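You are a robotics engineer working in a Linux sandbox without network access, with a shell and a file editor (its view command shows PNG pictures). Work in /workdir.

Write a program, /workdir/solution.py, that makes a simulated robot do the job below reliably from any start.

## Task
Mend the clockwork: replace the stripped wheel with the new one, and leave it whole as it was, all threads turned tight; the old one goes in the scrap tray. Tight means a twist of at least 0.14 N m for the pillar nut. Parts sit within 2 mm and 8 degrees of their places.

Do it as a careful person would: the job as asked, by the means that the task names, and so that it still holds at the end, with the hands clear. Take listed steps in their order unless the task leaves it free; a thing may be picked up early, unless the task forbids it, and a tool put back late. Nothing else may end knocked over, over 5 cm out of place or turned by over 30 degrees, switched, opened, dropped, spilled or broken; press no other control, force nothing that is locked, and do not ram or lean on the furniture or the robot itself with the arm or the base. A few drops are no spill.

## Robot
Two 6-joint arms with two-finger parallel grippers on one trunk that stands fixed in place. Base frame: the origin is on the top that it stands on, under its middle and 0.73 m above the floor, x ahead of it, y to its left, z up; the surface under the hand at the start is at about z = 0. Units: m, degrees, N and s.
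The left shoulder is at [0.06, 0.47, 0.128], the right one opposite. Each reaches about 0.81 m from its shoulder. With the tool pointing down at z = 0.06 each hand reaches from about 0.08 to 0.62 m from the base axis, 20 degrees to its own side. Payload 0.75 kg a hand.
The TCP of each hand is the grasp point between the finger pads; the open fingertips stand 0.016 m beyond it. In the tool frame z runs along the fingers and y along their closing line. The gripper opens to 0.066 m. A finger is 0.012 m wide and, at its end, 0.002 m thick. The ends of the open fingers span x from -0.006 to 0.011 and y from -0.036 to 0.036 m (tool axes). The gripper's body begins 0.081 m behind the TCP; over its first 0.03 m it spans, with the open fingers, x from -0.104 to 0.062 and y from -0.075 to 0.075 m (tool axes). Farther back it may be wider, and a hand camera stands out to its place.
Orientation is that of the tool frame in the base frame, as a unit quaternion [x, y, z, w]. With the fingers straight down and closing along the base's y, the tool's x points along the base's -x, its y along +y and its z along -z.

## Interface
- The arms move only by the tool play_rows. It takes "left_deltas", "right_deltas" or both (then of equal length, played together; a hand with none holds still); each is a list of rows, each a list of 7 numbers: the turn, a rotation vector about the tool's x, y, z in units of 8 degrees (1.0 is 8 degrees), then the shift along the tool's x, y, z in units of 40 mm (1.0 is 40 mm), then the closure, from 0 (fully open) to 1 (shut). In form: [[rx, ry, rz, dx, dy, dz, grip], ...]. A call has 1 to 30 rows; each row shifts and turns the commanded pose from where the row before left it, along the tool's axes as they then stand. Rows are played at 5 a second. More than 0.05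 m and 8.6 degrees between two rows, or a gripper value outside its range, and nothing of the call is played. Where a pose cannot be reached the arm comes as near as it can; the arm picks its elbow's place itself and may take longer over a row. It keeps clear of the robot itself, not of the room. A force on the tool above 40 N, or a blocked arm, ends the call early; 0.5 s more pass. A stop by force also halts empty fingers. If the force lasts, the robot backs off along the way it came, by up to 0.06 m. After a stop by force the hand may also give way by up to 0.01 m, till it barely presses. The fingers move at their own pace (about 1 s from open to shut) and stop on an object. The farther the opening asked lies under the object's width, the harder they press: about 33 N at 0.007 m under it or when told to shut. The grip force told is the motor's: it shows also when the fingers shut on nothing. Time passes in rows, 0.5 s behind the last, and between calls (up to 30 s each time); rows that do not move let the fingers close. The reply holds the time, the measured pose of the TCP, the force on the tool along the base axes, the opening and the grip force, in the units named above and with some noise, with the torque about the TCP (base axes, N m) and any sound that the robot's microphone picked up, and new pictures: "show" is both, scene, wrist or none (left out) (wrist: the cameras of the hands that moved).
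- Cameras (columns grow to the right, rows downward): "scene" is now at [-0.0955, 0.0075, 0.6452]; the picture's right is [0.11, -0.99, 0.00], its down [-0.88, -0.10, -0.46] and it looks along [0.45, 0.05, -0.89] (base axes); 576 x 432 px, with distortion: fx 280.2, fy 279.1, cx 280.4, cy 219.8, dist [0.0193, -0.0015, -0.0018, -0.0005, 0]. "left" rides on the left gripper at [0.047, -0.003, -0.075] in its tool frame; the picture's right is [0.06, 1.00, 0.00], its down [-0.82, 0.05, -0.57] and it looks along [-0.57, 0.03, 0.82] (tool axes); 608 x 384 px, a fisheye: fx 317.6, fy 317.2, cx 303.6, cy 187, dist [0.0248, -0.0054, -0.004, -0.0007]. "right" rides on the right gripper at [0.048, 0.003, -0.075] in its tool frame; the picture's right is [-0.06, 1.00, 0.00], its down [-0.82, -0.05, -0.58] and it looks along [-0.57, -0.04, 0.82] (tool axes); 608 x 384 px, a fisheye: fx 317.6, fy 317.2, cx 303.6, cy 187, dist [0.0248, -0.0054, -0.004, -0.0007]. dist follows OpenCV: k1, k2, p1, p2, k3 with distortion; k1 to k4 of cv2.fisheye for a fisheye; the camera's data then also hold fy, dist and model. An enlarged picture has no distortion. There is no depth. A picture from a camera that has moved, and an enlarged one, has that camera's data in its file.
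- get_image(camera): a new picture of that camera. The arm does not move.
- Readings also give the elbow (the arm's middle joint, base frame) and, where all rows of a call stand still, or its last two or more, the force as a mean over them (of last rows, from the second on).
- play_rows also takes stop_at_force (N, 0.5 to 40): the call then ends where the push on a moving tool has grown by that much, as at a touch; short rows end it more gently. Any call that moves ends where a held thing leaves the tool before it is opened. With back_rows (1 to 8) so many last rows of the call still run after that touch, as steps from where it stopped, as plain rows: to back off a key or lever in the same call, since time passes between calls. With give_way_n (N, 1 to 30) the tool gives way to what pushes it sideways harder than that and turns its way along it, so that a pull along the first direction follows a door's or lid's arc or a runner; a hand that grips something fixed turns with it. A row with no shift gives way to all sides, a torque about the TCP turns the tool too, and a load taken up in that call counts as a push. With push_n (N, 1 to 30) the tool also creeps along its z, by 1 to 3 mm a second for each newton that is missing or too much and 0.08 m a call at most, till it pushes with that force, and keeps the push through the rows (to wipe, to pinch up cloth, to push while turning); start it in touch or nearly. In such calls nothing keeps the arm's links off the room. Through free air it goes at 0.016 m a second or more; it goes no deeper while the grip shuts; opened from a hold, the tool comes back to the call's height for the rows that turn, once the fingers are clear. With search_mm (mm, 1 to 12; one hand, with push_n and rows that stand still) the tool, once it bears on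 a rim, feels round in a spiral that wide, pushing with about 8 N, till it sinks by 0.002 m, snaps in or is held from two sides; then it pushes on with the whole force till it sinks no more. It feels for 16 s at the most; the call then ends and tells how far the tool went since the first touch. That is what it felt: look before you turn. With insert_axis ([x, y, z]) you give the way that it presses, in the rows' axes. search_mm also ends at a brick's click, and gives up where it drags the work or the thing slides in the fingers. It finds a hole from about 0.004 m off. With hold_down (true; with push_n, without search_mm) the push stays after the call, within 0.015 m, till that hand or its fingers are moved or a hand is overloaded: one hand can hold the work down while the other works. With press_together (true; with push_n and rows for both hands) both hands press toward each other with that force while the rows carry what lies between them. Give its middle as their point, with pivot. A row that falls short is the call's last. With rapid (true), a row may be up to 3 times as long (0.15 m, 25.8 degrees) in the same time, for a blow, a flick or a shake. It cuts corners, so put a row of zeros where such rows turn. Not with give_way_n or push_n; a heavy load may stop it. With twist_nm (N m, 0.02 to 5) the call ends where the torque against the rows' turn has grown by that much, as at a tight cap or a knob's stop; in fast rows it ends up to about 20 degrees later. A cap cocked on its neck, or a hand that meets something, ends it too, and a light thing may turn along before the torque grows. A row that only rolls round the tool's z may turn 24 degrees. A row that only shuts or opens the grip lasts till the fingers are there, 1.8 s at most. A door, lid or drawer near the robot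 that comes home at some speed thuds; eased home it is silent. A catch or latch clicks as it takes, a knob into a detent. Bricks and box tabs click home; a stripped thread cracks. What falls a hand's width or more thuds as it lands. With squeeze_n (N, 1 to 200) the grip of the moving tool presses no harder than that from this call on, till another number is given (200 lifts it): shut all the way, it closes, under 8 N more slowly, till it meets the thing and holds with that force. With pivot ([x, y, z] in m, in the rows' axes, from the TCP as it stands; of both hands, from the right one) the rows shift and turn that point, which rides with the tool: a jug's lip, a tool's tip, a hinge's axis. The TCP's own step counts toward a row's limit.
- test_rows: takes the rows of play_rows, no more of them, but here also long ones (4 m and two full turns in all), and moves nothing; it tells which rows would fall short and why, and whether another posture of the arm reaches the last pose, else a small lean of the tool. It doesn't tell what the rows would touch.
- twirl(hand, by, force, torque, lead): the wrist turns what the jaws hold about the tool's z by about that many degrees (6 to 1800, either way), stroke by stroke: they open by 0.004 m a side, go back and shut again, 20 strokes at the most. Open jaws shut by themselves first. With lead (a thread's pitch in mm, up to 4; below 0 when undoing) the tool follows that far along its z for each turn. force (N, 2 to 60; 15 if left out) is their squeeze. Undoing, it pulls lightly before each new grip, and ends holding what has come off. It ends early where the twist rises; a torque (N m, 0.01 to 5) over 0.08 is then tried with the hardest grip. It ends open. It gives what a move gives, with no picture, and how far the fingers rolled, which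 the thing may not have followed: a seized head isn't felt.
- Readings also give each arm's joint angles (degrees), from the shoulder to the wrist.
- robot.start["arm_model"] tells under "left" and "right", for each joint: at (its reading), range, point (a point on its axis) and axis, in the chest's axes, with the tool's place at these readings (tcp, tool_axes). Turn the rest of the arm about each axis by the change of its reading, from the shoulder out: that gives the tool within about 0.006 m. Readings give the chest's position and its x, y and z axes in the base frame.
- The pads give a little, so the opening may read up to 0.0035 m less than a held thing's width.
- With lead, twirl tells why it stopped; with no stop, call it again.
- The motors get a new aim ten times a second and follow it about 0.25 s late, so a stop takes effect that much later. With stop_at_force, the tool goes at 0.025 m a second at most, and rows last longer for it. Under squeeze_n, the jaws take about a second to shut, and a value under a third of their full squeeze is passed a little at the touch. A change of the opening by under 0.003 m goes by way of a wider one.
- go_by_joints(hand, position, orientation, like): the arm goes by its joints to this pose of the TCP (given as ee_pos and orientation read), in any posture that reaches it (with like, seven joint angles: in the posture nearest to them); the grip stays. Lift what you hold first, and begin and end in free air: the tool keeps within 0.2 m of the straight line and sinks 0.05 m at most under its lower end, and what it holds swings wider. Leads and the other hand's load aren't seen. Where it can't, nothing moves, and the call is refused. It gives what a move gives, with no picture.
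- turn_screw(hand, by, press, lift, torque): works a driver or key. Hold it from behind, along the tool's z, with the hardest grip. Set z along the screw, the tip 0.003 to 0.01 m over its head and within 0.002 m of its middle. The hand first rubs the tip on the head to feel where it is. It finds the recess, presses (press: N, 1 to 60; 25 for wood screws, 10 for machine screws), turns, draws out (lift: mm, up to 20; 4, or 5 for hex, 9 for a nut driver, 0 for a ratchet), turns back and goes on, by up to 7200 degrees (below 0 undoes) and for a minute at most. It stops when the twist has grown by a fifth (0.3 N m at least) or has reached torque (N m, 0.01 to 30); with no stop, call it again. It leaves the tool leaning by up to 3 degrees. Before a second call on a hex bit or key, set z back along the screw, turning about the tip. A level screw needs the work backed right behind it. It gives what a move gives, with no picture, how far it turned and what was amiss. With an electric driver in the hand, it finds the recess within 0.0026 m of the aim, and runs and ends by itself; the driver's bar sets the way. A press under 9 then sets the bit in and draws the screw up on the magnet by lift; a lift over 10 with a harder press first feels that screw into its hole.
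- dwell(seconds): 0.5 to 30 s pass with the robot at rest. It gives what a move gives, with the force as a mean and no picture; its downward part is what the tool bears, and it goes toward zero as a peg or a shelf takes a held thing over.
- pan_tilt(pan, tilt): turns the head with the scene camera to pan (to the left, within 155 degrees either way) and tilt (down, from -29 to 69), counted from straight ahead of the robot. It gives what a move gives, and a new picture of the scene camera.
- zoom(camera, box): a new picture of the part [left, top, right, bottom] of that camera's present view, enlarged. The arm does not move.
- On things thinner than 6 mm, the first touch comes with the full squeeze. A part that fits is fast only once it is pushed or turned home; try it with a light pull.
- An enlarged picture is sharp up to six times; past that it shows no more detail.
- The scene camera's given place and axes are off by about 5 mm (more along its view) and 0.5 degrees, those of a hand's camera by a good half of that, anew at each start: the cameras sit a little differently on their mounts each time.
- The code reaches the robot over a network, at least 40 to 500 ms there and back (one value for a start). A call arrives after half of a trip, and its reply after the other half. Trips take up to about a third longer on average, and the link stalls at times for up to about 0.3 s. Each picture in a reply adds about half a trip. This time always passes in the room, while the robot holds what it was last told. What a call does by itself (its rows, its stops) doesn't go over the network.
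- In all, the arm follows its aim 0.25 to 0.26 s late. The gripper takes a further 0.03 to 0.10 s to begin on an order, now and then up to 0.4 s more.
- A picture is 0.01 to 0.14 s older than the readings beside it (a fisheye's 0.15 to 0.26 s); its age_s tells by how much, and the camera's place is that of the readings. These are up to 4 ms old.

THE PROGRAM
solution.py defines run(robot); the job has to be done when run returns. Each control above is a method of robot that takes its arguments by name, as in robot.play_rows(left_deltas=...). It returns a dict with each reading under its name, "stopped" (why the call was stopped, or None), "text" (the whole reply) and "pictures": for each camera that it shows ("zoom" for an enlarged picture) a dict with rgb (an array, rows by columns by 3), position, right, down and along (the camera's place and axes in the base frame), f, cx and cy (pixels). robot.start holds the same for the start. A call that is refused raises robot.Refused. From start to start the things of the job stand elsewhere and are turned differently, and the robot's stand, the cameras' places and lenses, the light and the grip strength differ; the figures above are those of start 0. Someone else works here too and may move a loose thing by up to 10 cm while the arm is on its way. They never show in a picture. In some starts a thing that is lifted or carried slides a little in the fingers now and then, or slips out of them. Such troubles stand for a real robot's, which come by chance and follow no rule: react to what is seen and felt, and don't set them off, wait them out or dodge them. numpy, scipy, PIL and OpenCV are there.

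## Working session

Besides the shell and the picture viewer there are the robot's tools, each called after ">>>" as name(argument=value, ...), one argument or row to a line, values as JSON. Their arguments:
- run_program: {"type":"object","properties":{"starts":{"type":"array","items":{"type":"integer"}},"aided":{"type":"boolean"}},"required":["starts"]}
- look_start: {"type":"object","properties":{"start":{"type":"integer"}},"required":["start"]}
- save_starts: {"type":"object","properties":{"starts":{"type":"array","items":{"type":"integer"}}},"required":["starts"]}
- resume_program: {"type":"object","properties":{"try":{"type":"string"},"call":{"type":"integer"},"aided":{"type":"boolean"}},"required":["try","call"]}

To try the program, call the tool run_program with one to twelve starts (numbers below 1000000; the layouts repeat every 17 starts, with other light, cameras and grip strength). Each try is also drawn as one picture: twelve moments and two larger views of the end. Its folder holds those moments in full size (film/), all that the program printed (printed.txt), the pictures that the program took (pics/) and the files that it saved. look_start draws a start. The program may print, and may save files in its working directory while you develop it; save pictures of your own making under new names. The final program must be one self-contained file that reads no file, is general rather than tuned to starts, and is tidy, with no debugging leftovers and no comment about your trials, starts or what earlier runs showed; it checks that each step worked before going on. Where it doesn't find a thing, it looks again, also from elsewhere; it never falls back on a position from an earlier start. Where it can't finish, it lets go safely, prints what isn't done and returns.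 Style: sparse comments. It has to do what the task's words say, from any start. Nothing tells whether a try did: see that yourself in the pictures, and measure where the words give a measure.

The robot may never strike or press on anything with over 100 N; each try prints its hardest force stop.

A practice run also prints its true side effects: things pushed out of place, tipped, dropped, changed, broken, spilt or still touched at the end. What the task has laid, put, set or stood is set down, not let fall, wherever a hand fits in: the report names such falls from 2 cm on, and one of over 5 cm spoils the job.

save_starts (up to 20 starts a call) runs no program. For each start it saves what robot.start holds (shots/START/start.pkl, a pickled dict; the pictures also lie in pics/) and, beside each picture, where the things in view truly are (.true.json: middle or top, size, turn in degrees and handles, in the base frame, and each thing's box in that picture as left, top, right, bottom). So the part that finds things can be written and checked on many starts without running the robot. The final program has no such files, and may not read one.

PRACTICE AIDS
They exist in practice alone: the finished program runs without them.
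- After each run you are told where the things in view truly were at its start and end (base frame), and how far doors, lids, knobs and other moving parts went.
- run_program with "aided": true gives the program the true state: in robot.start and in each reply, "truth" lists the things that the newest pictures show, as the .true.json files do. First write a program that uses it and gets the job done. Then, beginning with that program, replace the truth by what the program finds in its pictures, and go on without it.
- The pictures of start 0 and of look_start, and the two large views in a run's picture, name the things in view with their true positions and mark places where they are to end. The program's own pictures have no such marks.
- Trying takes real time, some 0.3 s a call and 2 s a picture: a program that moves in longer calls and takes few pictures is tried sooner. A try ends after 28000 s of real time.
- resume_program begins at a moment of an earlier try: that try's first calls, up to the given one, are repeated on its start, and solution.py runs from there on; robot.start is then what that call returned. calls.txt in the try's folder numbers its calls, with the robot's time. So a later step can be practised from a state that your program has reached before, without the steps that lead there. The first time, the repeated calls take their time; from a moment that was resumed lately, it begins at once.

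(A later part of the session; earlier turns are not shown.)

View /workdir/pics/a.png

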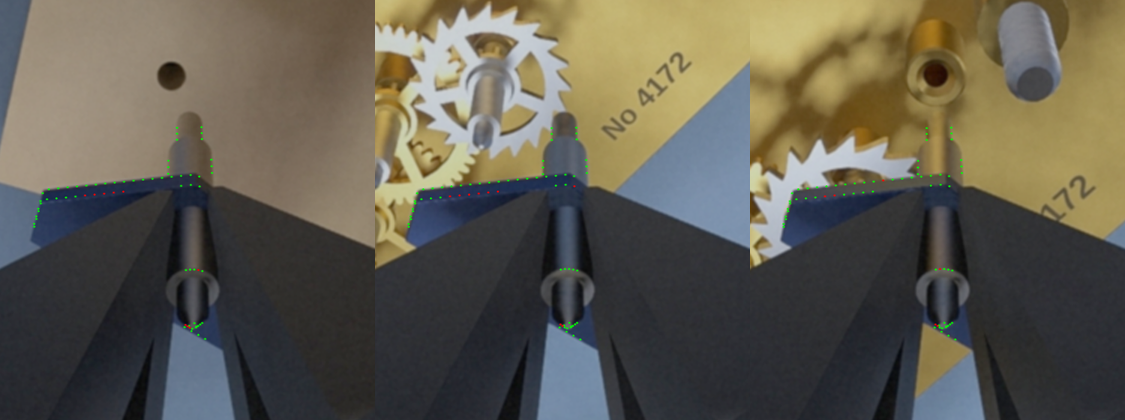

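```bash
cd /workdir && wc -l src/*.py dev/*.py && cat src/a_core.py src/b_model.py
```

```text
   390 src/a_core.py
    65 src/b_model.py
   277 src/c_arm.py
   103 src/d_bench.py
   477 src/e_job.py
    43 dev/ba.py
    42 dev/base0.py
    10 dev/crop.py
    32 dev/e1.py
    12 dev/e10.py
     7 dev/e11.py
    26 dev/e2.py
    26 dev/e3.py
    20 dev/e4.py
    35 dev/e5.py
    55 dev/e6.py
    41 dev/e7.py
    18 dev/e8.py
    11 dev/e9.py
    62 dev/harness.py
    11 dev/hv.py
     7 dev/lay.py
    17 dev/rd.py
    13 dev/rec.py
    15 dev/sheet.py
    10 dev/show.py
    17 dev/t1.py
    12 dev/t10.py
     7 dev/t11.py
     8 dev/t12.py
    13 dev/t13.py
    39 dev/t14.py
    19 dev/t15.py
     9 dev/t16.py
     6 dev/t17.py
    14 dev/t2.py
    45 dev/t3.py
    22 dev/t4.py
     4 dev/t5.py
    26 dev/t6.py
     7 dev/t7.py
    19 dev/t8.py
    12 dev/t9.py
     8 dev/tm.py
     8 dev/tru.py
    12 dev/views.py
    34 dev/vis.py
  2166 total
"""Mend the clockwork: swap the stripped wheel for the new one.

Lengths are in mm and angles in degrees. Poses are 4 x 4 matrices.
"""
import cv2
import numpy as np
from scipy.spatial.transform import Rotation


# ---------------------------------------------------------------- geometry

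X, Y, Z = np.eye(3)


def shift(x=0.0, y=0.0, z=0.0):
    T = np.eye(4)
    T[:3, 3] = x, y, z
    return T


def turn(axis, degrees=1.0):
    T = np.eye(4)
    T[:3, :3] = Rotation.from_rotvec(np.asarray(axis, float) * degrees, degrees=True).as_matrix()
    return T


def inv(T):
    return np.linalg.inv(T)


def carry(T, points):
    return np.asarray(points, float) @ T[:3, :3].T + T[:3, 3]


def unit(v):
    return v / np.maximum(np.linalg.norm(v, axis=-1, keepdims=True), 1e-9)


def norm(v):
    return float(np.linalg.norm(v))


def wrap(degrees, period=360.0):
    return (degrees + period / 2) % period - period / 2


def heading(v):
    return float(np.degrees(np.arctan2(v[1], v[0])))


def tilt_of(T):
    return float(np.degrees(np.arccos(np.clip(T[2, 2], -1, 1))))


def swing(a, b):
    """The shortest turn that takes direction a to direction b."""
    axis = np.cross(a, b)
    return turn(unit(axis), np.degrees(np.arctan2(norm(axis), np.dot(a, b))))


def moved(T, step):
    """T shifted by step[:3] and turned by step[3:] about its own origin, in outer axes."""
    out = turn(step[3:]) @ T
    out[:3, 3] = T[:3, 3] + step[:3]
    return out


def step_between(A, B):
    spin = Rotation.from_matrix(B[:3, :3] @ A[:3, :3].T).as_rotvec(degrees=True)
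    return np.r_[B[:3, 3] - A[:3, 3], spin]


def upright(T, z=0.0):
    return shift(*T[:2, 3], z) @ turn(Z, heading(T[:3, 0]))


def spun(T, angles):
    return [T @ turn(Z, angle) for angle in angles]


def ring(radius, count, at=(0, 0)):
    a = np.arange(count) * 2 * np.pi / count
    return np.c_[np.cos(a), np.sin(a)] * radius + at


def box(half_x, half_y, at=(0, 0)):
    return np.array([(-1, -1), (1, -1), (1, 1), (-1, 1)]) * (half_x, half_y) + at


def inside(outline, points):
    a, b = outline, np.roll(outline, -1, 0)
    x, y = points[:, :1], points[:, 1:2]
    cut = a[:, 0] + (y - a[:, 1]) * (b[:, 0] - a[:, 0]) / (b[:, 1] - a[:, 1] + 1e-12)
    return (((a[:, 1] > y) != (b[:, 1] > y)) & (x < cut)).sum(1) % 2 == 1


def lifted(points, z):
    return np.c_[points, np.full(len(points), z)]


# ---------------------------------------------------------------- shapes and their edges

# How a shape differs from what lies beside it in a picture.
ANY, WARM, COOL, DARK, LIGHT = range(5)


def edge_rows(points, along, outward, look):
    n = len(points)
    return np.c_[points, np.broadcast_to(along, (n, 3)), np.broadcast_to(outward, (n, 3)),
                 np.broadcast_to(look, (n,))]


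class Slab:
    """An outline between two heights. Counter-clockwise is a solid, clockwise a hole in one."""

    def __init__(self, outline, low, high, look=ANY, pace=1.0, hides=True, foot=True):
        self.outline = np.asarray(outline, float)
        self.low, self.high, self.look = low, high, look
        self.solid, self.foot = hides and high > low, foot and high > low
        side = np.roll(self.outline, -1, 0) - self.outline
        length = np.linalg.norm(side, axis=1)
        end = np.cumsum(length)
        way = np.arange(pace / 2, end[-1], pace) if pace else np.zeros(0)
        k = np.searchsorted(end, way)
        self.along = unit(side)[k]
        self.points = self.outline[k] + self.along * (way - end[k] + length[k])[:, None]
        self.outward = self.along[:, ::-1] * (1, -1)

    def edges(self, eye):
        wall = ((eye[:2] - self.points) * self.outward).sum(1) > 0
        wall &= self.high > self.low
        near, far = (self.high, self.low) if eye[2] > self.low else (self.low, self.high)
        along, outward = lifted(self.along, 0), lifted(self.outward, 0)
        rim = edge_rows(lifted(self.points, near), along, outward, np.where(wall, ANY, self.look))
        foot = edge_rows(lifted(self.points, far), along, outward, self.look)
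        return np.r_[rim, foot[wall & self.foot]]

    def crossing(self, points, eye):
        """Where the sight lines from the points enter and leave this shape's heights."""
        rise = eye[2] - points[:, 2] + 1e-9
        t = np.sort(np.c_[self.low - points[:, 2], self.high - points[:, 2]] / rise[:, None])
        start = 0.3 / np.linalg.norm(eye - points, axis=1)
        t0, t1 = np.maximum(t[:, 0], start), np.minimum(t[:, 1], 1)
        ray = eye[:2] - points[:, :2]
        return t1 > t0, points[:, :2] + ray * t0[:, None], points[:, :2] + ray * t1[:, None]

    def hides(self, points, eye):
        hit, a, b = self.crossing(points, eye)
        a, b = a[hit], b[hit]
        hit[hit] = inside(self.outline, (a + b) / 2) | inside(self.outline, b)
        return hit

    def corners(self):
        return lifted(self.outline, self.low), lifted(self.outline, self.high)


class Rod(Slab):
    """An upright cylinder, or a cone if the top has another radius."""

    def __init__(self, radius, low, high, look=ANY, pace=1.0, at=(0, 0), top=None, rim=True, foot=False):
        self.at, self.radius = np.asarray(at, float), radius
        self.top = radius if top is None else top
        super().__init__(ring(self.top, 48, at), low, high, look, pace if rim else 0, foot=foot)
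        self.share = np.arange(pace / 2, high - low, pace) / (high - low) if pace else np.zeros(0)

    def edges(self, eye):
        rows = [super().edges(eye)]
        to_eye = eye[:2] - self.at
        slope = (self.top - self.radius) / (self.high - self.low)
        cos = (self.radius + slope * (eye[2] - self.low)) / max(norm(to_eye), 1e-6)
        if abs(cos) < 0.9:
            for sign in (1, -1):
                a = np.radians(heading(to_eye)) + sign * np.arccos(cos)
                out = np.array([np.cos(a), np.sin(a), 0])
                low = np.r_[self.at, self.low] + out * self.radius
                span = np.r_[self.at, self.high] + out * self.top - low
                rows.append(edge_rows(low + self.share[:, None] * span, unit(span), out, self.look))
        return np.concatenate(rows)

    def hides(self, points, eye):
        hit, a, b = self.crossing(points, eye)
        t = np.clip(((self.at - a) * (b - a)).sum(1) / (((b - a) ** 2).sum(1) + 1e-9), 0, 1)
        miss = np.linalg.norm(a + (b - a) * t[:, None] - self.at, axis=1)
        return hit & (miss < min(self.radius, self.top) - 0.02)

    def corners(self):
        return (lifted(ring(self.radius, 16, self.at), self.low),
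                lifted(ring(self.top, 16, self.at), self.high))


class Placed:
    """A shape at a pose of its own among other shapes."""

    def __init__(self, shape, T):
        self.shape, self.pose, self.back, self.solid = shape, T, inv(T), shape.solid

    def edges(self, eye):
        rows, R = self.shape.edges(carry(self.back, eye)), self.pose[:3, :3]
        return np.c_[carry(self.pose, rows[:, :3]), rows[:, 3:6] @ R.T, rows[:, 6:9] @ R.T, rows[:, 9]]

    def hides(self, points, eye):
        return self.shape.hides(carry(self.back, points), carry(self.back, eye))


def placed(shapes, T):
    return [Placed(shape, T) for shape in shapes]


def circle(radius, z, at=(0, 0), look=DARK, pace=0.7):
    return Slab(ring(radius, 32, at), z, z, look, pace)


def visible_edges(shapes, eye):
    """Rows of point, direction, outward side, look and shape number, for what the eye can see."""
    rows = np.concatenate([np.c_[e, np.full(len(e), k)] for k, e in enumerate(s.edges(eye) for s in shapes)])
    for shape in shapes:
        if shape.solid:
            rows = rows[~shape.hides(rows[:, :3] + 0.02 * rows[:, 6:9], eye)]
    return rows


# ---------------------------------------------------------------- fitting shapes to pictures

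def tones(rgb):
    """Lightness and warmth (yellow against blue) on a log scale."""
    log = np.log(rgb + 14.0)
    return log.mean(-1), (log[..., 0] + log[..., 1]) / 2 - log[..., 2]


def edge_strength(look, light, warm):
    """0 to 1 for steps in lightness and warmth, from inside a shape to outside."""
    either = np.sqrt(light ** 2 + warm ** 2)
    step = np.select([look == WARM, look == COOL, look == DARK, look == LIGHT],
                     [-warm, warm, light, -light], either * 0.8)
    step = np.maximum(step, 0.3 * either) ** 2
    return step / (step + 0.16 ** 2)


class Picture:
    """An enlarged picture. Poses given to its methods are in the camera's axes."""

    def __init__(self, shot):
        self.rgb = cv2.GaussianBlur(shot["rgb"].astype(np.float32), (0, 0), 0.7)
        self.f, self.centre = shot["f"], np.array([shot["cx"], shot["cy"]])
        self.size = np.array(self.rgb.shape[1::-1])
        self.read = shift(*np.array(shot["position"]) * 1000)
        self.read[:3, :3] = Rotation.from_matrix(np.c_[shot["right"], shot["down"], shot["along"]]).as_matrix()
        self.camera = self.read
        self.covered = np.zeros(self.rgb.shape[:2], np.uint8)

    def project(self, points):
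        return points[..., :2] / np.maximum(points[..., 2:], 5.0) * self.f + self.centre

    def rays(self, pixels):
        return lifted((np.reshape(pixels, (-1, 2)) - self.centre) / self.f, 1.0)

    def colours(self, pixels):
        pixels = pixels.astype(np.float32)
        return cv2.remap(self.rgb, pixels[..., 0], pixels[..., 1], cv2.INTER_LINEAR,
                         borderMode=cv2.BORDER_REPLICATE)

    def cover(self, points, margin=4):
        hull = cv2.convexHull(np.clip(self.project(points), -5000, 5000).round().astype(np.int32))
        cv2.fillConvexPoly(self.covered, hull, 1)
        cv2.polylines(self.covered, [hull], True, 1, 2 * margin)

    def cover_shapes(self, shapes, T):
        for shape in shapes:
            if isinstance(shape, Rod):
                self.cover(carry(T, np.concatenate(shape.corners())))
            elif shape.solid:
                for face in shape.corners():
                    face = [self.project(carry(T, face)).round().astype(np.int32)]
                    cv2.fillPoly(self.covered, face, 1)
                    cv2.polylines(self.covered, face, True, 1, 8)

    def shows(self, points):
        pixels = self.project(points)
        ok = (points[:, 2] > 20) & (pixels > 2).all(1) & (pixels < self.size - 3).all(1)
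        u, v = pixels[ok].round().astype(int).T
        ok[ok] = self.covered[v, u] == 0
        return ok

    def outline(self, shapes, T):
        """The visible edge rows, their pixels and their outward normals in the picture."""
        rows = visible_edges(shapes, inv(T)[:3, 3])
        rows = rows[self.shows(carry(T, rows[:, :3]))]
        pixels = self.project(carry(T, rows[:, :3]))
        along = self.project(carry(T, rows[:, :3] + 0.05 * rows[:, 3:6])) - pixels
        out = self.project(carry(T, rows[:, :3] + 0.05 * rows[:, 6:9])) - pixels
        normal = unit(along)[:, ::-1] * (1, -1)
        return rows, pixels, normal * np.where((normal * out).sum(1) < 0, -1, 1)[:, None]

    def steps_near(self, pixels, normal, look, reach):
        """Offsets along the normals of the colour steps within reach, and their strengths."""
        way = np.arange(-reach - 3, reach + 4.0)
        line = pixels[:, None] + way[None, :, None] * normal[:, None]
        side = (normal[:, ::-1] * (1, -1))[:, None]
        rgb = sum(self.colours(line + k * side) for k in (-1.3, 0, 1.3)) / 3
        slope = np.linalg.norm(rgb[:, 3:-1] - rgb[:, 1:-3], axis=2)
        a, b, c = slope[:, :-2], slope[:, 1:-1], slope[:, 2:]
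        offset = way[3:-3] + np.clip((c - a) / (2 * (2 * b - a - c) + 1e-6), -0.5, 0.5)
        light, warm = (t[:, 5:-1] - t[:, 1:-5] for t in tones(rgb))
        strength = edge_strength(look[:, None], light, warm) * ((b >= a) & (b > c) & (b > 3.0))
        best = np.argsort(-strength, axis=1)[:, :5]
        return np.take_along_axis(offset, best, 1), np.take_along_axis(strength, best, 1)

    def search(self, shapes, poses, reach, keep, blur, up):
        """The best few of the poses, each slid square to up by at most reach pixels."""
        light, warm = (cv2.GaussianBlur(t, (0, 0), blur) for t in tones(self.rgb))
        slopes = np.dstack([*np.gradient(light)[::-1], *np.gradient(warm)[::-1]]) * 2 * blur
        slopes[self.covered > 0] = 0
        pad = int(reach) + 2
        slopes = np.pad(slopes, ((pad, pad), (pad, pad), (0, 0)))
        pace = max(2, int(1.5 * blur))
        way = np.arange(-(int(reach) // pace), int(reach) // pace + 1) * pace
        du, dv = (g.ravel() for g in np.meshgrid(way, way))
        found = []
        for T in poses:
            rows, pixels, normal = self.outline(shapes, T)
            if len(rows) < 10:
                continue
            pick = np.linspace(0, len(rows) - 1, min(len(rows), 220)).astype(int)
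            u, v = (pixels[pick].round().astype(int) + pad).T
            g = slopes[v[:, None] + dv, u[:, None] + du]
            nx, ny = normal[pick, :1].astype(np.float32), normal[pick, 1:].astype(np.float32)
            light, warm = g[..., 0] * nx + g[..., 1] * ny, g[..., 2] * nx + g[..., 3] * ny
            square_on = (light ** 2 + warm ** 2) / ((g ** 2).sum(2) + 1e-6)
            score = (edge_strength(rows[pick, 9:10], light, warm) * square_on ** 3).mean(0)
            for _ in range(keep):
                k = int(score.argmax())
                middle = carry(T, rows[:, :3]).mean(0)
                ray = self.rays(self.project(middle) + (du[k], dv[k]))[0]
                found.append((score[k], shift(*ray * (middle @ up) / (ray @ up) - middle) @ T))
                score[np.hypot(du - du[k], dv - dv[k]) < 3 * pace] = 0
        return [T for _, T in sorted(found, key=lambda f: -f[0])[:keep]]

    def fit(self, shapes, T, spread, reach=8, expected=None, axes=None):
        """Refine pose T. spread is how far it may lie from the expected pose, along and about axes."""
        expected = T if expected is None else expected
        axes = expected[:3, :3] if axes is None else axes
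        spread = np.repeat(spread, 6 // len(spread))
        belief = np.kron(np.eye(2), axes.T) / spread[:, None]
        belief = belief.T @ belief
        fit = Fit(T)
        while True:
            rows, pixels, normal = self.outline(shapes, T)
            if len(rows) < 10:
                return fit
            offset, strength = self.steps_near(pixels, normal, rows[:, 9], int(np.ceil(reach)) + 1)
            width = max(reach / 2, 0.8)
            for _ in range(5):
                points = carry(T, rows[:, :3])
                miss = offset - ((self.project(points) - pixels) * normal).sum(1)[:, None]
                match = strength * np.exp(-0.5 * (miss / width) ** 2)
                share = match ** 2 / ((match ** 2).sum(1, keepdims=True) + 0.03)
                pull = np.c_[normal, -(normal * points[:, :2]).sum(1) / points[:, 2]] * self.f / points[:, 2:]
                J = np.c_[pull, np.radians(np.cross(points - T[:3, 3], pull))] / (2 * width)
                H = J.T @ (J * share.sum(1)[:, None]) + belief
                push = J.T @ (share * miss).sum(1) / (2 * width) + belief @ step_between(T, expected)
                T = moved(T, np.linalg.solve(H, push))
            if width <= 0.8:
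                match = (strength * np.exp(-0.5 * (miss / 1.2) ** 2)).max(1)
                return Fit(T, match, rows[:, 10].astype(int), inv(H))
            reach /= 2

    def find(self, shapes, poses, spread, reach, keep=3, blur=2.0, axes=None):
        starts = self.search(shapes, poses, reach, keep, blur, Z if axes is None else axes[:, 2])
        fits = [self.fit(shapes, T, spread, 4 * blur, axes=axes) for T in starts]
        return max(fits, key=lambda f: f.score, default=Fit(poses[0]))

    def locate(self, shapes, poses, spread, reach, keep=3, blur=2.0, camera=None):
        """Like find, but in the axes that the camera's pose is given in, with reach in mm."""
        camera = self.camera if camera is None else camera
        back = inv(camera)
        reach = reach * self.f / norm((back @ poses[0])[:3, 3])
        fit = self.find(shapes, [back @ T for T in poses], spread, reach, keep, blur, back[:3, :3])
        fit.pose = camera @ fit.pose
        return fit


class Fit:
    def __init__(self, pose, match=(), shape=(), covariance=None):
        self.pose, self.match, self.shape = pose, np.asarray(match), np.asarray(shape)
        self.covariance = np.eye(6) * 1e4 if covariance is None else covariance
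        self.score = float(self.match.sum() / (len(self.match) + 15))

    def score_of(self, numbers):
        match = self.match[np.isin(self.shape, numbers)]
        return float(match.sum() / (len(match) + 3))


# ---------------------------------------------------------------- what the things look like

# The frame's origin is on the table under the middle of its plate, with y toward the barrel.
PLATE_TOP, BUSH_TOP, BRIDGE_LOW, BRIDGE_TOP, THREAD_TOP, STUD_TOP = 19.2, 29.1, 55.4, 58.4, 63.3, 69.2
PITCH = 0.8
PILLARS = [(-26.15, -1.8), (8.0, -76.15)]
BUSHES = [(0.0, 0.2), (9.4, -20.9), (0.7, -39.0), (2.95, -58.05)]
BARREL_BRIDGE = [(-37.3, 42.1), (-36.8, 33.3), (10.0, 19.9), (14.7, 24.5), (7.9, 46.4), (32.6, 73.1),
                 (24.3, 82.2), (-13.8, 56.2)]
FRAME = [Slab(box(38, 87), 16, 19, WARM, 2.0),
         Slab(box(43.9, 108.8), 0, 5.2, DARK, 4.0),
         Slab(BARREL_BRIDGE, 37.7, 40.7, ANY, 2.5),
         Rod(9.95, 40.7, 43.1, COOL, 2.0, (-3.1, 52.3)),
         *[circle(3.55, 41.75, at, COOL, 1.2) for at in [(-32.15, 37.35), (27.15, 76.3)]],
         *[circle(3.5, 5.8, (0, y), LIGHT, 1.2) for y in (-101.2, 101.2)],
         *[Slab(box(9, 10, (x, y)), 5, 18.9, pace=0) for x in (-35, 35) for y in (-83, 83)],
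         *[shape for at in BUSHES for shape in (Rod(4, 19, BUSH_TOP, ANY, 1.2, at),
                                                circle(2.55, BUSH_TOP, at, ANY))],
         *[shape for at in PILLARS for shape in (Rod(4.5, 19, BRIDGE_LOW, ANY, 1.5, at, foot=True),
                                                 Rod(2.5, BRIDGE_LOW, 67, ANY, 1.0, at, rim=False),
                                                 Rod(2.5, 67, STUD_TOP, ANY, 0.6, at, top=1.6))]]

NUT = [Rod(9.3, 0, 8.8, pace=0), circle(9.35, 8.8, look=ANY, pace=1.0), circle(2.9, 8.8, pace=0.4)]

BRIDGE_OUTLINE = [(7.0, 6.25), (-33.0, 6.4), (-33.0, -9.6), (-8.2, -9.8), (-8.0, -42.1), (-0.8, -83.7),
                  (15.3, -83.8), (12.1, -59.9), (17.05, -20.7)]
BRIDGE = [Slab(BRIDGE_OUTLINE, 0, 3, ANY, 1.5), *[circle(1.97, 3, at, ANY) for at in BUSHES],
          *[circle(2.9, 3, at, ANY) for at in PILLARS]]


def arbor(low):
    """What stands above a wheel. An arbor's origin is at the tip of its lower pivot."""
    return [Rod(2.5, low, 35.8, ANY, 1.2, rim=False), circle(2.5, 35.8, look=ANY, pace=0.4),
            Rod(1.5, 35.8, 39.4, ANY, 0.7, rim=False), Rod(1.5, 39.4, 41.3, ANY, 0.5, top=0.35)]


def wheel(top, inner, outer, spokes):
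    windows = []
    for spoke in np.radians(np.arange(spokes) * 360 / spokes - 90):
        arcs = []
        for radius, way in ((inner, -1), (5.0, 1)):
            half = np.arcsin(1.2 / radius)
            angles = spoke + np.linspace(half, 2 * np.pi / spokes - half, 12)[::way]
            arcs.append(np.c_[np.cos(angles), np.sin(angles)] * radius)
        windows.append(Slab(np.concatenate(arcs), top, top, ANY, 1.0))
    return [*windows, Rod(outer, top - 2, top, pace=0), Rod(4, top, top + 2, ANY, 1.2), *arbor(top + 2)]


THIRD_WHEEL = wheel(15.3, 15.4, 18.5, 4)
FOURTH_WHEEL = wheel(18.3, 12.4, 15.5, 3)
ESCAPE_WHEEL = wheel(21.3, 9.2, 12.5, 5)
ANCHOR = [Slab([(11.75, 12.55), (-14.0, 10.2), (-15.0, 5.65), (-3.0, -4.1), (2.9, -4.1), (13.7, 7.95)],
               22.4, 24.4, COOL, 1.0),
          Rod(0.35, 0, 1.9, ANY, 0.5, top=1.5, rim=False), Rod(1.5, 1.9, 10, ANY, 1.5, rim=False),
          Rod(2.5, 10, 22.4, ANY, 1.5, rim=False, foot=True), *arbor(24.4)]

BLOCK_TOP, HOLE_DEPTH = 18.0, 10.0
BLOCK_HOLES = [(x, y) for x in (-24, 24) for y in (-48, 0, 48)]
BLOCK = [Slab(box(46, 72), 0, BLOCK_TOP, WARM, 2.0, foot=False),
         *[circle(2, BLOCK_TOP, at, pace=0.5) for at in BLOCK_HOLES]]

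TRAY_FLOOR = 4.0
TRAY = [Slab(box(39.7, 49.7), 1, 21, WARM, 2.0)]
```

```bash
cd /workdir && cat src/c_arm.py
```

```text
# ---------------------------------------------------------------- arms

class Trouble(Exception):
    """A step did not work out."""


class Missing(Trouble):
    def __init__(self, thing):
        super().__init__(f"the {thing.name} is not where it was")
        self.thing = thing


FULL_GAP = 66.0
PINCH = np.array([3.6, 0.0, 16.0])  # midway between the ends of the fingers, in the tool's axes
FRICTION = np.array([0.25, 0.55, 0.3, 0.1, 0.1, 0.3])  # how far each joint trails its aim
HAND_VIEW = [180, 0, 430, 250]
WIDE_VIEW = [120, 0, 490, 370]


def hand_down(x, y, z, yaw=90.0, lean=0.0):
    """Fingers down, the camera looking toward yaw; lean tips the wrist back toward the camera."""
    return shift(x, y, z) @ turn(Z, yaw) @ turn(Y, 180 - lean)


def pinch_at(point, yaw=90.0, lean=0.0):
    return hand_down(*point, yaw, lean) @ shift(*-PINCH)


class FingerOutline:
    solid = False

    def __init__(self, gap):
        rows = []
        for side in (1, -1):
            for a, b, outward, count in [((9.0, 0, 15.85), (-1.3, 0, 16), Z, 20),
                                         ((-1.3, 0, 16), (-12.5, 0, -50), -X, 45),
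                                         ((9.0, 0.3, 16), (17.4, 10.2, -19), X + Y, 20)]:
                a, b = ((np.array(p) + Y * gap / 2) * (1, side, 1) for p in (a, b))
                points = a + np.linspace(0.1, 0.9, count)[:, None] * (b - a)
                rows.append(edge_rows(points, unit(b - a), outward * (1, side, 1), DARK))
        self.rows = np.concatenate(rows)

    def edges(self, eye):
        return self.rows


class Arm:
    """One arm. Its read pose is corrected from pictures, and its aim allows for joint friction."""

    JOINTS = (0, 1, 3, 4, 5, 6)

    def __init__(self, robot, side):
        self.robot, self.side = robot, side
        self.links = robot.start["arm_model"][side]
        self.chest = np.array(robot.start["chest position"]) * 1000
        self.shoulder = self.chest + np.array(self.links["point"][1]) * 1000
        self.note(robot.start)
        self.aim = self.read
        self.grip = 0.0
        self.mount = np.eye(4)
        self.sag = np.zeros(6)
        # Offsets of the six joints, then x, y and yaw of the table as the scene camera sees it.
        self.errors = np.zeros(9)
        self.doubt = np.diag([1.5, 0.7, 0.7, 2.5, 2.5, 2.5, 6, 6, 0.6]) ** 2
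        self.rest_error = np.zeros(6)
        self.fixed = False
        self.part = None

    def note(self, reply):
        self.reply = reply
        self.read = shift(*np.array(reply[self.side + "_ee_pos"]) * 1000)
        self.read[:3, :3] = Rotation.from_quat(reply[self.side + "_orientation"]).as_matrix()
        self.gap = reply[self.side + "_finger_gap"] * 1000
        self.angles = np.array(reply[self.side + "_joint angles"])[list(self.JOINTS)]
        self.jacobian = self.jacobian_at(self.angles)
        return reply

    def jacobian_at(self, angles):
        T, axes, points = np.eye(4), [], []
        for joint, angle in zip(self.JOINTS, angles):
            axis, point = unit(np.array(self.links["axis"][joint])), np.array(self.links["point"][joint]) * 1000
            axes.append(T[:3, :3] @ axis)
            points.append(carry(T, point))
            T = T @ shift(*point) @ turn(axis, angle - self.links["at"][joint]) @ shift(*-point)
        tcp = carry(T, np.array(self.links["tcp"]) * 1000)
        return np.c_[np.radians(np.cross(axes, tcp - points)), axes].T

    # Where the hand truly is

    def error_effects(self):
        yaw = np.r_[np.radians(np.cross(Z, self.read[:3, 3])), Z]
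        return np.c_[self.jacobian, np.eye(6)[:, :2], yaw]

    @property
    def pose(self):
        return moved(self.read, self.error_effects() @ self.errors + self.rest_error)

    def correct(self, pose):
        """Take in a hand pose that was measured from a picture."""
        A, seen = self.error_effects(), step_between(self.read, pose)
        doubt = self.doubt + np.diag([0.03] * 6 + [0] * 3) ** 2
        gain = doubt @ A.T @ inv(A @ doubt @ A.T + np.diag(np.repeat([1.0, 0.3], 3)) ** 2)
        self.errors = self.errors + gain @ (seen - A @ self.errors)
        self.doubt = doubt - gain @ A @ doubt
        self.rest_error = seen - A @ self.errors
        self.fixed = True

    def look(self, view=HAND_VIEW):
        trace_note(self)
        picture = Picture(self.robot.zoom(camera=self.side, box=view)["pictures"]["zoom"])
        finger = np.array([(9, 0, 16), (-1.3, 0, 16), (9, 1.5, 16), (-12.5, 0, -50), (19, 13, -25),
                           (0, 40, -50), (19, 35, -40)]) + Y * self.gap / 2
        for side in (1, -1):
            picture.cover(carry(inv(self.mount), finger * (1, side, 1)))
        picture.camera = self.pose @ self.mount
        return picture

    def find_mount(self):
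        """Find where the camera sits on the hand from the outline of the open fingers."""
        picture = Picture(self.robot.zoom(camera=self.side, box=WIDE_VIEW)["pictures"]["zoom"])
        given = inv(picture.read) @ self.read
        fingers = [FingerOutline(self.gap)]
        fit = picture.find(fingers, [shift(z=z) @ given for z in range(-9, 10, 3)], (5, 0.4), 36, keep=5)
        fit = picture.fit(fingers, fit.pose, (5, 0.4), 4, expected=given)
        self.mount = inv(fit.pose)
        return fit.score > 0.55

    # Moving

    def rows_to(self, aims, far, wide):
        rows, last = [], self.aim
        for aim in aims:
            step = step_between(last, aim)
            count = max(1, int(np.ceil(max(norm(step[:3]) / far, norm(step[3:]) / wide))))
            for _ in range(count):
                R = last[:3, :3]
                row = np.r_[R.T @ step[3:] / count / 8, R.T @ step[:3] / count / 40, self.grip]
                rows.append(row.round(7).tolist())
                last = moved(last, step / count)
        return rows

    def play(self, aims, **options):
        rows = self.rows_to(aims, *((100, 25.5) if options.get("rapid") else (38, 7.8)))
        for first in range(0, len(rows), 30):
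            reply = self.note(self.robot.play_rows(**{self.side + "_deltas": rows[first:first + 30]}, **options))
            if reply["stopped"] or "out of reach" in reply["text"]:
                self.aim = self.read
                raise Trouble(f"the {self.side} arm was stopped: {reply['stopped'] or 'out of reach'}")
        self.aim = aims[-1]

    def open_to(self, gap, squeeze=200):
        self.grip = float(np.clip(1 - gap / FULL_GAP, 0, 1))
        self.play([self.aim], squeeze_n=squeeze)

    @property
    def behind(self):
        """How far each joint is behind its aim, apart from its sag."""
        return np.linalg.solve(self.jacobian, step_between(self.read, self.aim)) - self.sag

    def learn_sag(self, way, rate):
        expected = np.where(way != 0, way * FRICTION, np.clip(self.behind, -FRICTION, FRICTION))
        self.sag = self.sag + rate * np.clip(self.behind - expected, -0.8, 0.8)

    def nudge(self, turns, pace=4.0, free=True):
        """A short move. Each joint's aim first takes up its friction, so that all start together."""
        way = np.sign(turns) * (np.abs(turns) > 0.02)
        start, step = moved(self.read, self.jacobian @ (self.sag + way * FRICTION)), self.jacobian @ turns
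        count = int(np.ceil(max(norm(step[:3]), 3 * norm(step[3:]), 0.1) / pace))
        self.play([moved(start, step * min(k / count, 1)) for k in range(1, count + 2)])
        if free:
            self.learn_sag(way, 0.3)
        return way

    def relax(self):
        self.nudge(np.zeros(6), free=False)

    def plan(self, goal, point, height, tilt):
        """Joint turns toward a goal, exact sideways at a point of the tool. The big joints move
        in jerks, so they are left alone while height and tilt are within their allowances."""
        lever = np.eye(6)
        lever[:3, 3:] = np.radians(np.cross(np.eye(3), self.pose[:3, :3] @ point)).T
        weigh = lever / np.array([0.1, 0.1, height, tilt, tilt, 0.3])[:, None]
        J, error = weigh @ self.jacobian, weigh @ step_between(self.pose, goal)
        plans = []
        for big in ([], [0], [1], [2], [0, 1], [0, 2], [1, 2], [0, 1, 2]):
            turns = np.zeros(6)
            turns[big + [3, 4, 5]] = np.linalg.lstsq(J[:, big + [3, 4, 5]], error, rcond=None)[0]
            plans.append((norm(J @ turns - error) ** 2 + len(big), turns))
        return min(plans, key=lambda p: p[0])[1]

    def miss(self, goal, point=PINCH):
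        return np.r_[carry(goal, point) - carry(self.pose, point), step_between(self.pose, goal)[3:]]

    def settle(self, goal, points=(PINCH,), side=0.8, height=0.8, tilt=0.8, tries=10):
        """Nudge until the given points of the tool are on their marks, coming down in stages."""
        middle = np.mean(points, 0)
        for attempt in range(tries + 1):
            miss = self.miss(goal, middle)
            aside = max(norm(self.miss(goal, point)[:2]) for point in points)
            trace("   settle", miss, aside, self.sag)
            if (np.abs([aside, miss[2], norm(miss[3:5]), miss[5]]) < (side, 1.3 * height, 1.7 * tilt, 1.2)).all():
                return True
            drop = -miss[2]
            spare = drop if aside > 3.5 and drop > 0 else max(0, 0.3 * (drop - 4), drop - 16)
            if attempt < tries:
                self.nudge(self.plan(shift(z=spare) @ goal, middle, height, tilt))
        return False

    def aim_for(self, goal):
        return moved(goal, step_between(self.pose, self.read) + self.jacobian @ self.sag)

    def bearing(self, T):
        return heading(T[:3, 3] - self.shoulder)

    def stretch(self, T):
        return norm(T[:2, 3] - self.shoulder[:2])

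    def yaw_of(self, T):
        """A hand pose's yaw, counted the way round that the wrist can go."""
        return self.bearing(T) + wrap(heading(T[:3, 1]) - 90 - self.bearing(T))

    def path(self, start, goals, pace=30.0):
        """Poses along straight lines through the goals, easing in and out of each."""
        poses = []
        for last, goal in zip([start, *goals], goals):
            spin = np.r_[0, 0, 0, Z * (self.yaw_of(goal) - self.yaw_of(last))]
            step = step_between(moved(last, spin), goal)
            count = int(np.ceil(1.57 * max(norm(step[:3]) / pace, norm(step[3:] + spin[3:]) * 2 / pace))) + 1
            shares = (1 - np.cos(np.linspace(0, np.pi, count + 1)[1:])) / 2
            poses += [moved(moved(last, spin * s), step * s) for s in shares]
        return poses

    def can_reach(self, *goals):
        aims = self.path(self.aim, [self.aim_for(goal) for goal in goals], 150)
        reply = self.robot.test_rows(**{self.side + "_deltas": self.rows_to(aims, 1000, 180)[:30]})
        return "fall short" not in reply["text"]

    def glide(self, *goals):
        """A long move through free air."""
        aims = [self.aim, *map(self.aim_for, goals)]
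        self.play(self.path(aims[0], aims[1:]) + aims[-1:], rapid=True)
        last = [step for step in map(step_between, aims, aims[1:]) if norm(step) > 5][-1:]
        turns = np.linalg.solve(self.jacobian, sum(last, np.zeros(6)))
        trace("   glide", self.pose[:3, 3], self.yaw_of(self.pose), self.behind + self.sag, np.sign(turns))
        self.learn_sag(np.sign(turns) * (np.abs(turns) > 1.5), 0.6)

    def go_by_joints(self, goal):
        self.note(self.robot.go_by_joints(hand=self.side, position=(goal[:3, 3] / 1000).tolist(),
                                          orientation=Rotation.from_matrix(goal[:3, :3]).as_quat().tolist()))
        self.aim = goal

    def turns_for(self, shift_by):
        return np.linalg.solve(self.jacobian, np.r_[shift_by, 0, 0, 0])

    def rise(self, height):
        self.nudge(self.turns_for(height * Z), pace=3.0, free=False)

    def lower(self, goal, point=PINCH, beyond=3.0):
        """Step down toward the goal until something bears the hand. Tells the height left over."""
        step, drag = 2.5, None
        for _ in range(24):
            before = self.miss(goal, point)
            if before[2] > beyond:
                break
            way = self.nudge(self.turns_for(np.r_[0.6 * before[:2], -step]), pace=1.3, free=False)
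            gained = self.miss(goal, point)[2] - before[2]
            force = self.reply[self.side + "_ft_force"][2]
            drag = min(force, 6.0) if drag is None else drag
            trace("   lower", self.miss(goal, point), step, gained, self.reply[self.side + "_ft_force"])
            if gained < 0.6 and (force > drag + 4 or step > 5):
                break
            if gained > 0.6 and force < drag + 1.5:
                self.learn_sag(way, 0.2)
            step = step + 1 if gained < 0.6 else 2.5
        return -self.miss(goal, point)[2]
```

```bash
cd /workdir && cat src/d_bench.py dev/harness.py dev/e10.py dev/mk.sh dev/st.sh
```

```text
# ---------------------------------------------------------------- the bench

CELL = 2.0
GRID = np.dstack(np.meshgrid(np.arange(-130, 500, CELL), np.arange(-480, 480, CELL), indexing="ij"))
POLE, POLE_RADIUS = np.array([-22.0, 0.0]), 20.0  # carries the robot's head
POLE_FOOT = np.hypot(np.maximum(GRID[..., 0], 0), GRID[..., 1]) < 54
LEAFLET_SLOPE, LEAFLET_TOP = 0.33, 265.0
HAND_OUTLINE = np.array([(x, y * side, z) for side in (1, -1) for z in (-81, -130) for x, y in
                         [(-104, 0), (-104, 22), (-80, 22), (-55, 22), (-20, 50), (-20, 75), (0, 75),
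                          (20, 75), (20, 50), (62, 14)]] + [(62, 0, -66), (0, 36, 16), (0, -36, 16)])


def disc(radius):
    return cv2.getStructuringElement(cv2.MORPH_ELLIPSE, (2 * round(radius / CELL) + 1,) * 2)


def opened(mask, radius):
    return cv2.morphologyEx(mask.astype(np.uint8), cv2.MORPH_OPEN, disc(radius)) > 0


def patches(mask):
    count, labels = cv2.connectedComponents(mask.astype(np.uint8))
    return [labels == k for k in range(1, count)]


def distance_from(mask):
    return cv2.distanceTransform((~mask).astype(np.uint8), cv2.DIST_L2, 5) * CELL


def cell_of(points):
    index = np.round((np.asarray(points)[..., :2] - GRID[0, 0]) / CELL).astype(int)
    return tuple(np.clip(index, 0, np.array(GRID.shape[:2]) - 1).T)


class Bench:
    """The table as the head camera sees it, charted on a grid."""

    pose = np.eye(4)

    def __init__(self, robot):
        self.robot = robot
        self.trim = np.eye(4)
        self.whole = self.bare = self.warm = self.red = self.top = self.wall = None
        self.room = self.to_leaflet = None

    def turn_head(self, pan, tilt):
        self.whole = Picture(self.robot.pan_tilt(pan=pan, tilt=tilt)["pictures"]["scene"])

    def view(self, at, half_x, half_y):
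        corners = carry(inv(self.whole.read), lifted(box(half_x, half_y, at), 20))
        pixels = np.clip(self.whole.project(corners), 0, self.whole.size).round().astype(int)
        reply = self.robot.zoom(camera="scene", box=[*pixels.min(0).tolist(), *pixels.max(0).tolist()])
        picture = Picture(reply["pictures"]["zoom"])
        picture.camera = picture.read @ self.trim
        return picture

    def chart(self):
        picture = self.view((160, -20), 290, 470)
        rgb = picture.colours(picture.project(carry(inv(picture.camera), np.dstack([GRID, 0 * GRID[..., 0]]))))
        warm = tones(rgb)[1]
        self.warm = warm - np.percentile(warm[50:-70, 90:-90], 20)
        self.red = np.log((rgb[..., 0] + 14) * (rgb[..., 2] + 14) / (rgb[..., 1] + 14) ** 2) > 0.2
        self.bare = (self.warm < 0.11) & ~POLE_FOOT
        table = max(patches(opened(self.bare, 4)), key=np.sum)
        near, self.wall = np.percentile(GRID[table][:, 0], (0.3, 99.7))
        self.top = (GRID[..., 0] > near + 2) & (GRID[..., 0] < self.wall - 6)
        self.room = distance_from(~(self.bare & self.top))
        behind = GRID[..., 0] > self.wall - 12
        large = cv2.morphologyEx((~self.bare & self.top).astype(np.uint8), cv2.MORPH_OPEN, np.ones((61, 61)))
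        tall = [patch for patch in patches(large) if (patch & behind).any()]
        self.to_leaflet = distance_from(np.any(tall + [np.zeros_like(behind)], 0))

    def oblongs(self, size, red=False):
        """Poses of the warm or red patches, those nearest to this size first."""
        found = []
        for patch in patches(opened((self.warm > 0.33) & (self.red == red) & self.top & (self.to_leaflet > 0), 3)):
            middle, sides, angle = cv2.minAreaRect(GRID[patch].astype(np.float32))
            pose = shift(*middle) @ turn(Z, wrap(angle + 90 * (sides[0] > sides[1]), 180))
            found.append((norm(np.sort(sides) - size), pose))
        return [pose for misfit, pose in sorted(found, key=lambda f: f[0]) if misfit < 70]

    def small_things(self):
        """Where something smaller than a hand lies, the larger first."""
        covered = cv2.morphologyEx((~self.bare).astype(np.uint8), cv2.MORPH_CLOSE, disc(4)) > 0
        small = opened(covered & ~opened(covered, 26) & self.top & (self.to_leaflet > 10), 4)
        return [GRID[patch].mean(0) for patch in sorted(patches(small), key=np.sum, reverse=True)]

    def free_spots(self, radius, taken):
        room = self.room
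        for at, size in taken:
            room = np.minimum(room, np.linalg.norm(GRID - at[:2], axis=2) - size)
        return GRID[::5, ::5][room[::5, ::5] > radius]

    def clearance(self, hand):
        """How far a hand in this pose stays from the wall, the leaflet, the pole and what lies low."""
        points = carry(hand, HAND_OUTLINE)
        leaflet = self.to_leaflet[cell_of(points - np.outer(points[:, 2], X * LEAFLET_SLOPE))]
        leaflet = np.maximum(leaflet, points[:, 2] - LEAFLET_TOP)
        pole = np.linalg.norm(points[:, :2] - POLE, axis=1) - POLE_RADIUS
        low = np.clip(self.room[cell_of(points)], points[:, 2] - STUD_TOP, points[:, 2] - 10)[:-2]
        return float(min(self.wall - points[:, 0].max(), leaflet.min(), pole.min(), low.min()))


import pickle as _pk, time as _tm, glob as _gl, os as _os
np.set_printoptions(precision=2, suppress=True, linewidth=200)
_REC=[None]
def trace(*a):
    with open('trace.txt','a') as f: print('[%d]'%(_REC[0].n if _REC[0] else 0),*[('%.2f'%x if isinstance(x,float) else x) for x in a],file=f)
class Rec:
    def __init__(s,robot,n=0):
        s._r=robot; s.start=robot.start; s.Refused=robot.Refused; s.n=n; s.f=open('log.pkl','wb'); s.note=None; s._put('start',{},robot.start); _REC[0]=s; s.truth=robot.start.get('truth')
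    def _put(s,name,k,r):
        r=dict(r); r['pictures']={c:{**p,'rgb':cv2.imencode('.jpg',p['rgb'][...,::-1],[cv2.IMWRITE_JPEG_QUALITY,98,cv2.IMWRITE_JPEG_SAMPLING_FACTOR,cv2.IMWRITE_JPEG_SAMPLING_FACTOR_444])[1]} for c,p in (r.get('pictures') or {}).items()}
        _pk.dump(dict(n=s.n,name=name,args=k,reply=r,note=s.note,wall=_tm.time()),s.f); s.f.flush(); s.note=None
    def __reduce__(s): return (int,())
    def __getattr__(s,name):
        fn=getattr(s._r,name)
        def call(**k):
            s.n+=1
            try: r=fn(**k)
            except s.Refused as e:
                trace('REFUSED',name,e); raise
            s._put(name,k,r)
            if r.get('truth'): s.truth=r['truth']
            odd=[l for l in r['text'].split('\n') if not l.startswith(('time','left_','right_','chest','head pan','right joints allow','left joints allow')) and 'f, cx and cy' not in l]
            if odd or r['stopped']: trace('  TEXT',name,odd,r['stopped'])
            return r
        return call
def keep(tag,**k):
    with open('keep.pkl','ab') as f: _pk.dump(dict(n=_REC[0].n,tag=tag,**k),f)
def _enc(o,memo):
    if isinstance(o,Rec): return ('@rec',)
    for k,v in globals().items():
        if k.isupper() and v is o and isinstance(o,list): return ('@g',k)
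    if isinstance(o,(list,tuple)): return ('@s',type(o).__name__,[_enc(x,memo) for x in o])
    if isinstance(o,dict): return ('@d',[(k,_enc(v,memo)) for k,v in o.items()])
    if type(o).__name__ in globals() and hasattr(o,'__dict__') and not isinstance(o,Rotation):
        if id(o) in memo: return ('@r',memo[id(o)])
        memo[id(o)]=len(memo); return ('@o',type(o).__name__,memo[id(o)],_enc(o.__dict__,memo))
    return ('@v',o)
def _dec(e,memo):
    t=e[0]
    if t=='@rec': return _REC[0]
    if t=='@g': return globals()[e[1]]
    if t=='@s': return (list if e[1]=='list' else tuple)(_dec(x,memo) for x in e[2])
    if t=='@d': return {k:_dec(v,memo) for k,v in e[1]}
    if t=='@r': return memo[e[1]]
    if t=='@o':
        o=object.__new__(globals()[e[1]]); memo[e[2]]=o; o.__dict__.update(_dec(e[3],memo)); return o
    return e[1]
def checkpoint(tag,state):
    _pk.dump(_enc(state,{}),open('cp_%d.pkl'%_REC[0].n,'wb')); trace('CHECKPOINT',tag)
def restore(robot,run,n):
    rec=Rec(robot,n)
    return rec,_dec(_pk.load(open(_gl.glob('/workdir/runs/%03d_*/cp_%d.pkl'%(run,n))[0],'rb')),{})
def true_pose(name,k=0):
    t=[t for t in _REC[0].truth if t['name']==name and 'centre' in t][k]
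    return shift(*np.array(t['centre'][:2])*1000)@turn(Z,t['yaw']+90)
def tr(*names):
    for t in _REC[0].truth or []:
        if any(n in t['name'] for n in names) and 'centre' in t: trace('   TRUE',t['name'],np.array(t['centre'])*1e3,np.array(t['foot_top_z'])*1e3,t['yaw'],t['tilt'])
def trace_note(a):
    _REC[0].note=('look',a.pose,a.mount,a.gap,a.part.name if a.part else None,a.part.local if a.part else None)
def STEPS(j):
    return [(j.take_off_nut,j.nuts[1]),(j.take_off_nut,j.nuts[0]),(j.take_off_bridge,),(j.take_out,j.anchor),(j.take_out,j.escape),(j.take_out,j.fourth),(j.scrap,j.old),
      *[(j.put_back,p) for p in (j.new,j.fourth,j.escape,j.anchor,j.bridge,j.nuts[0])]]
def run(robot):
    robot=Rec(robot)
    j=Job(robot)
    j.survey(); j.unfold()
    for k,(f,*a) in enumerate(STEPS(j)):
        trace('=== STEP',k,f.__name__,[p.name for p in a])
        f(*a)
        tr(*[p.name.split()[-1] for p in a] or ['train'])
        checkpoint(k,j)
#!/bin/bash
cd /workdir; cat src/[a-y]_*.py dev/harness.py dev/$1.py > solution.py; python3 -c "import ast;ast.parse(open('solution.py').read())"; date
#!/bin/bash
# st.sh run start from to [exclude]
f=$(ls -d /workdir/runs/$(printf %03d $1)_start$2)/trace.txt
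awk -v a=$3 -v b=$4 '/=== STEP/{k=$4} k!="" && k>=a && k<=b' $f | grep -v "${5:-settle\|glide\|lower\|TEXT test_rows\|CHECKPOINT}" | sed 's/  */ /g; s/\[ /[/g' | cut -c1-${W:-125}
```

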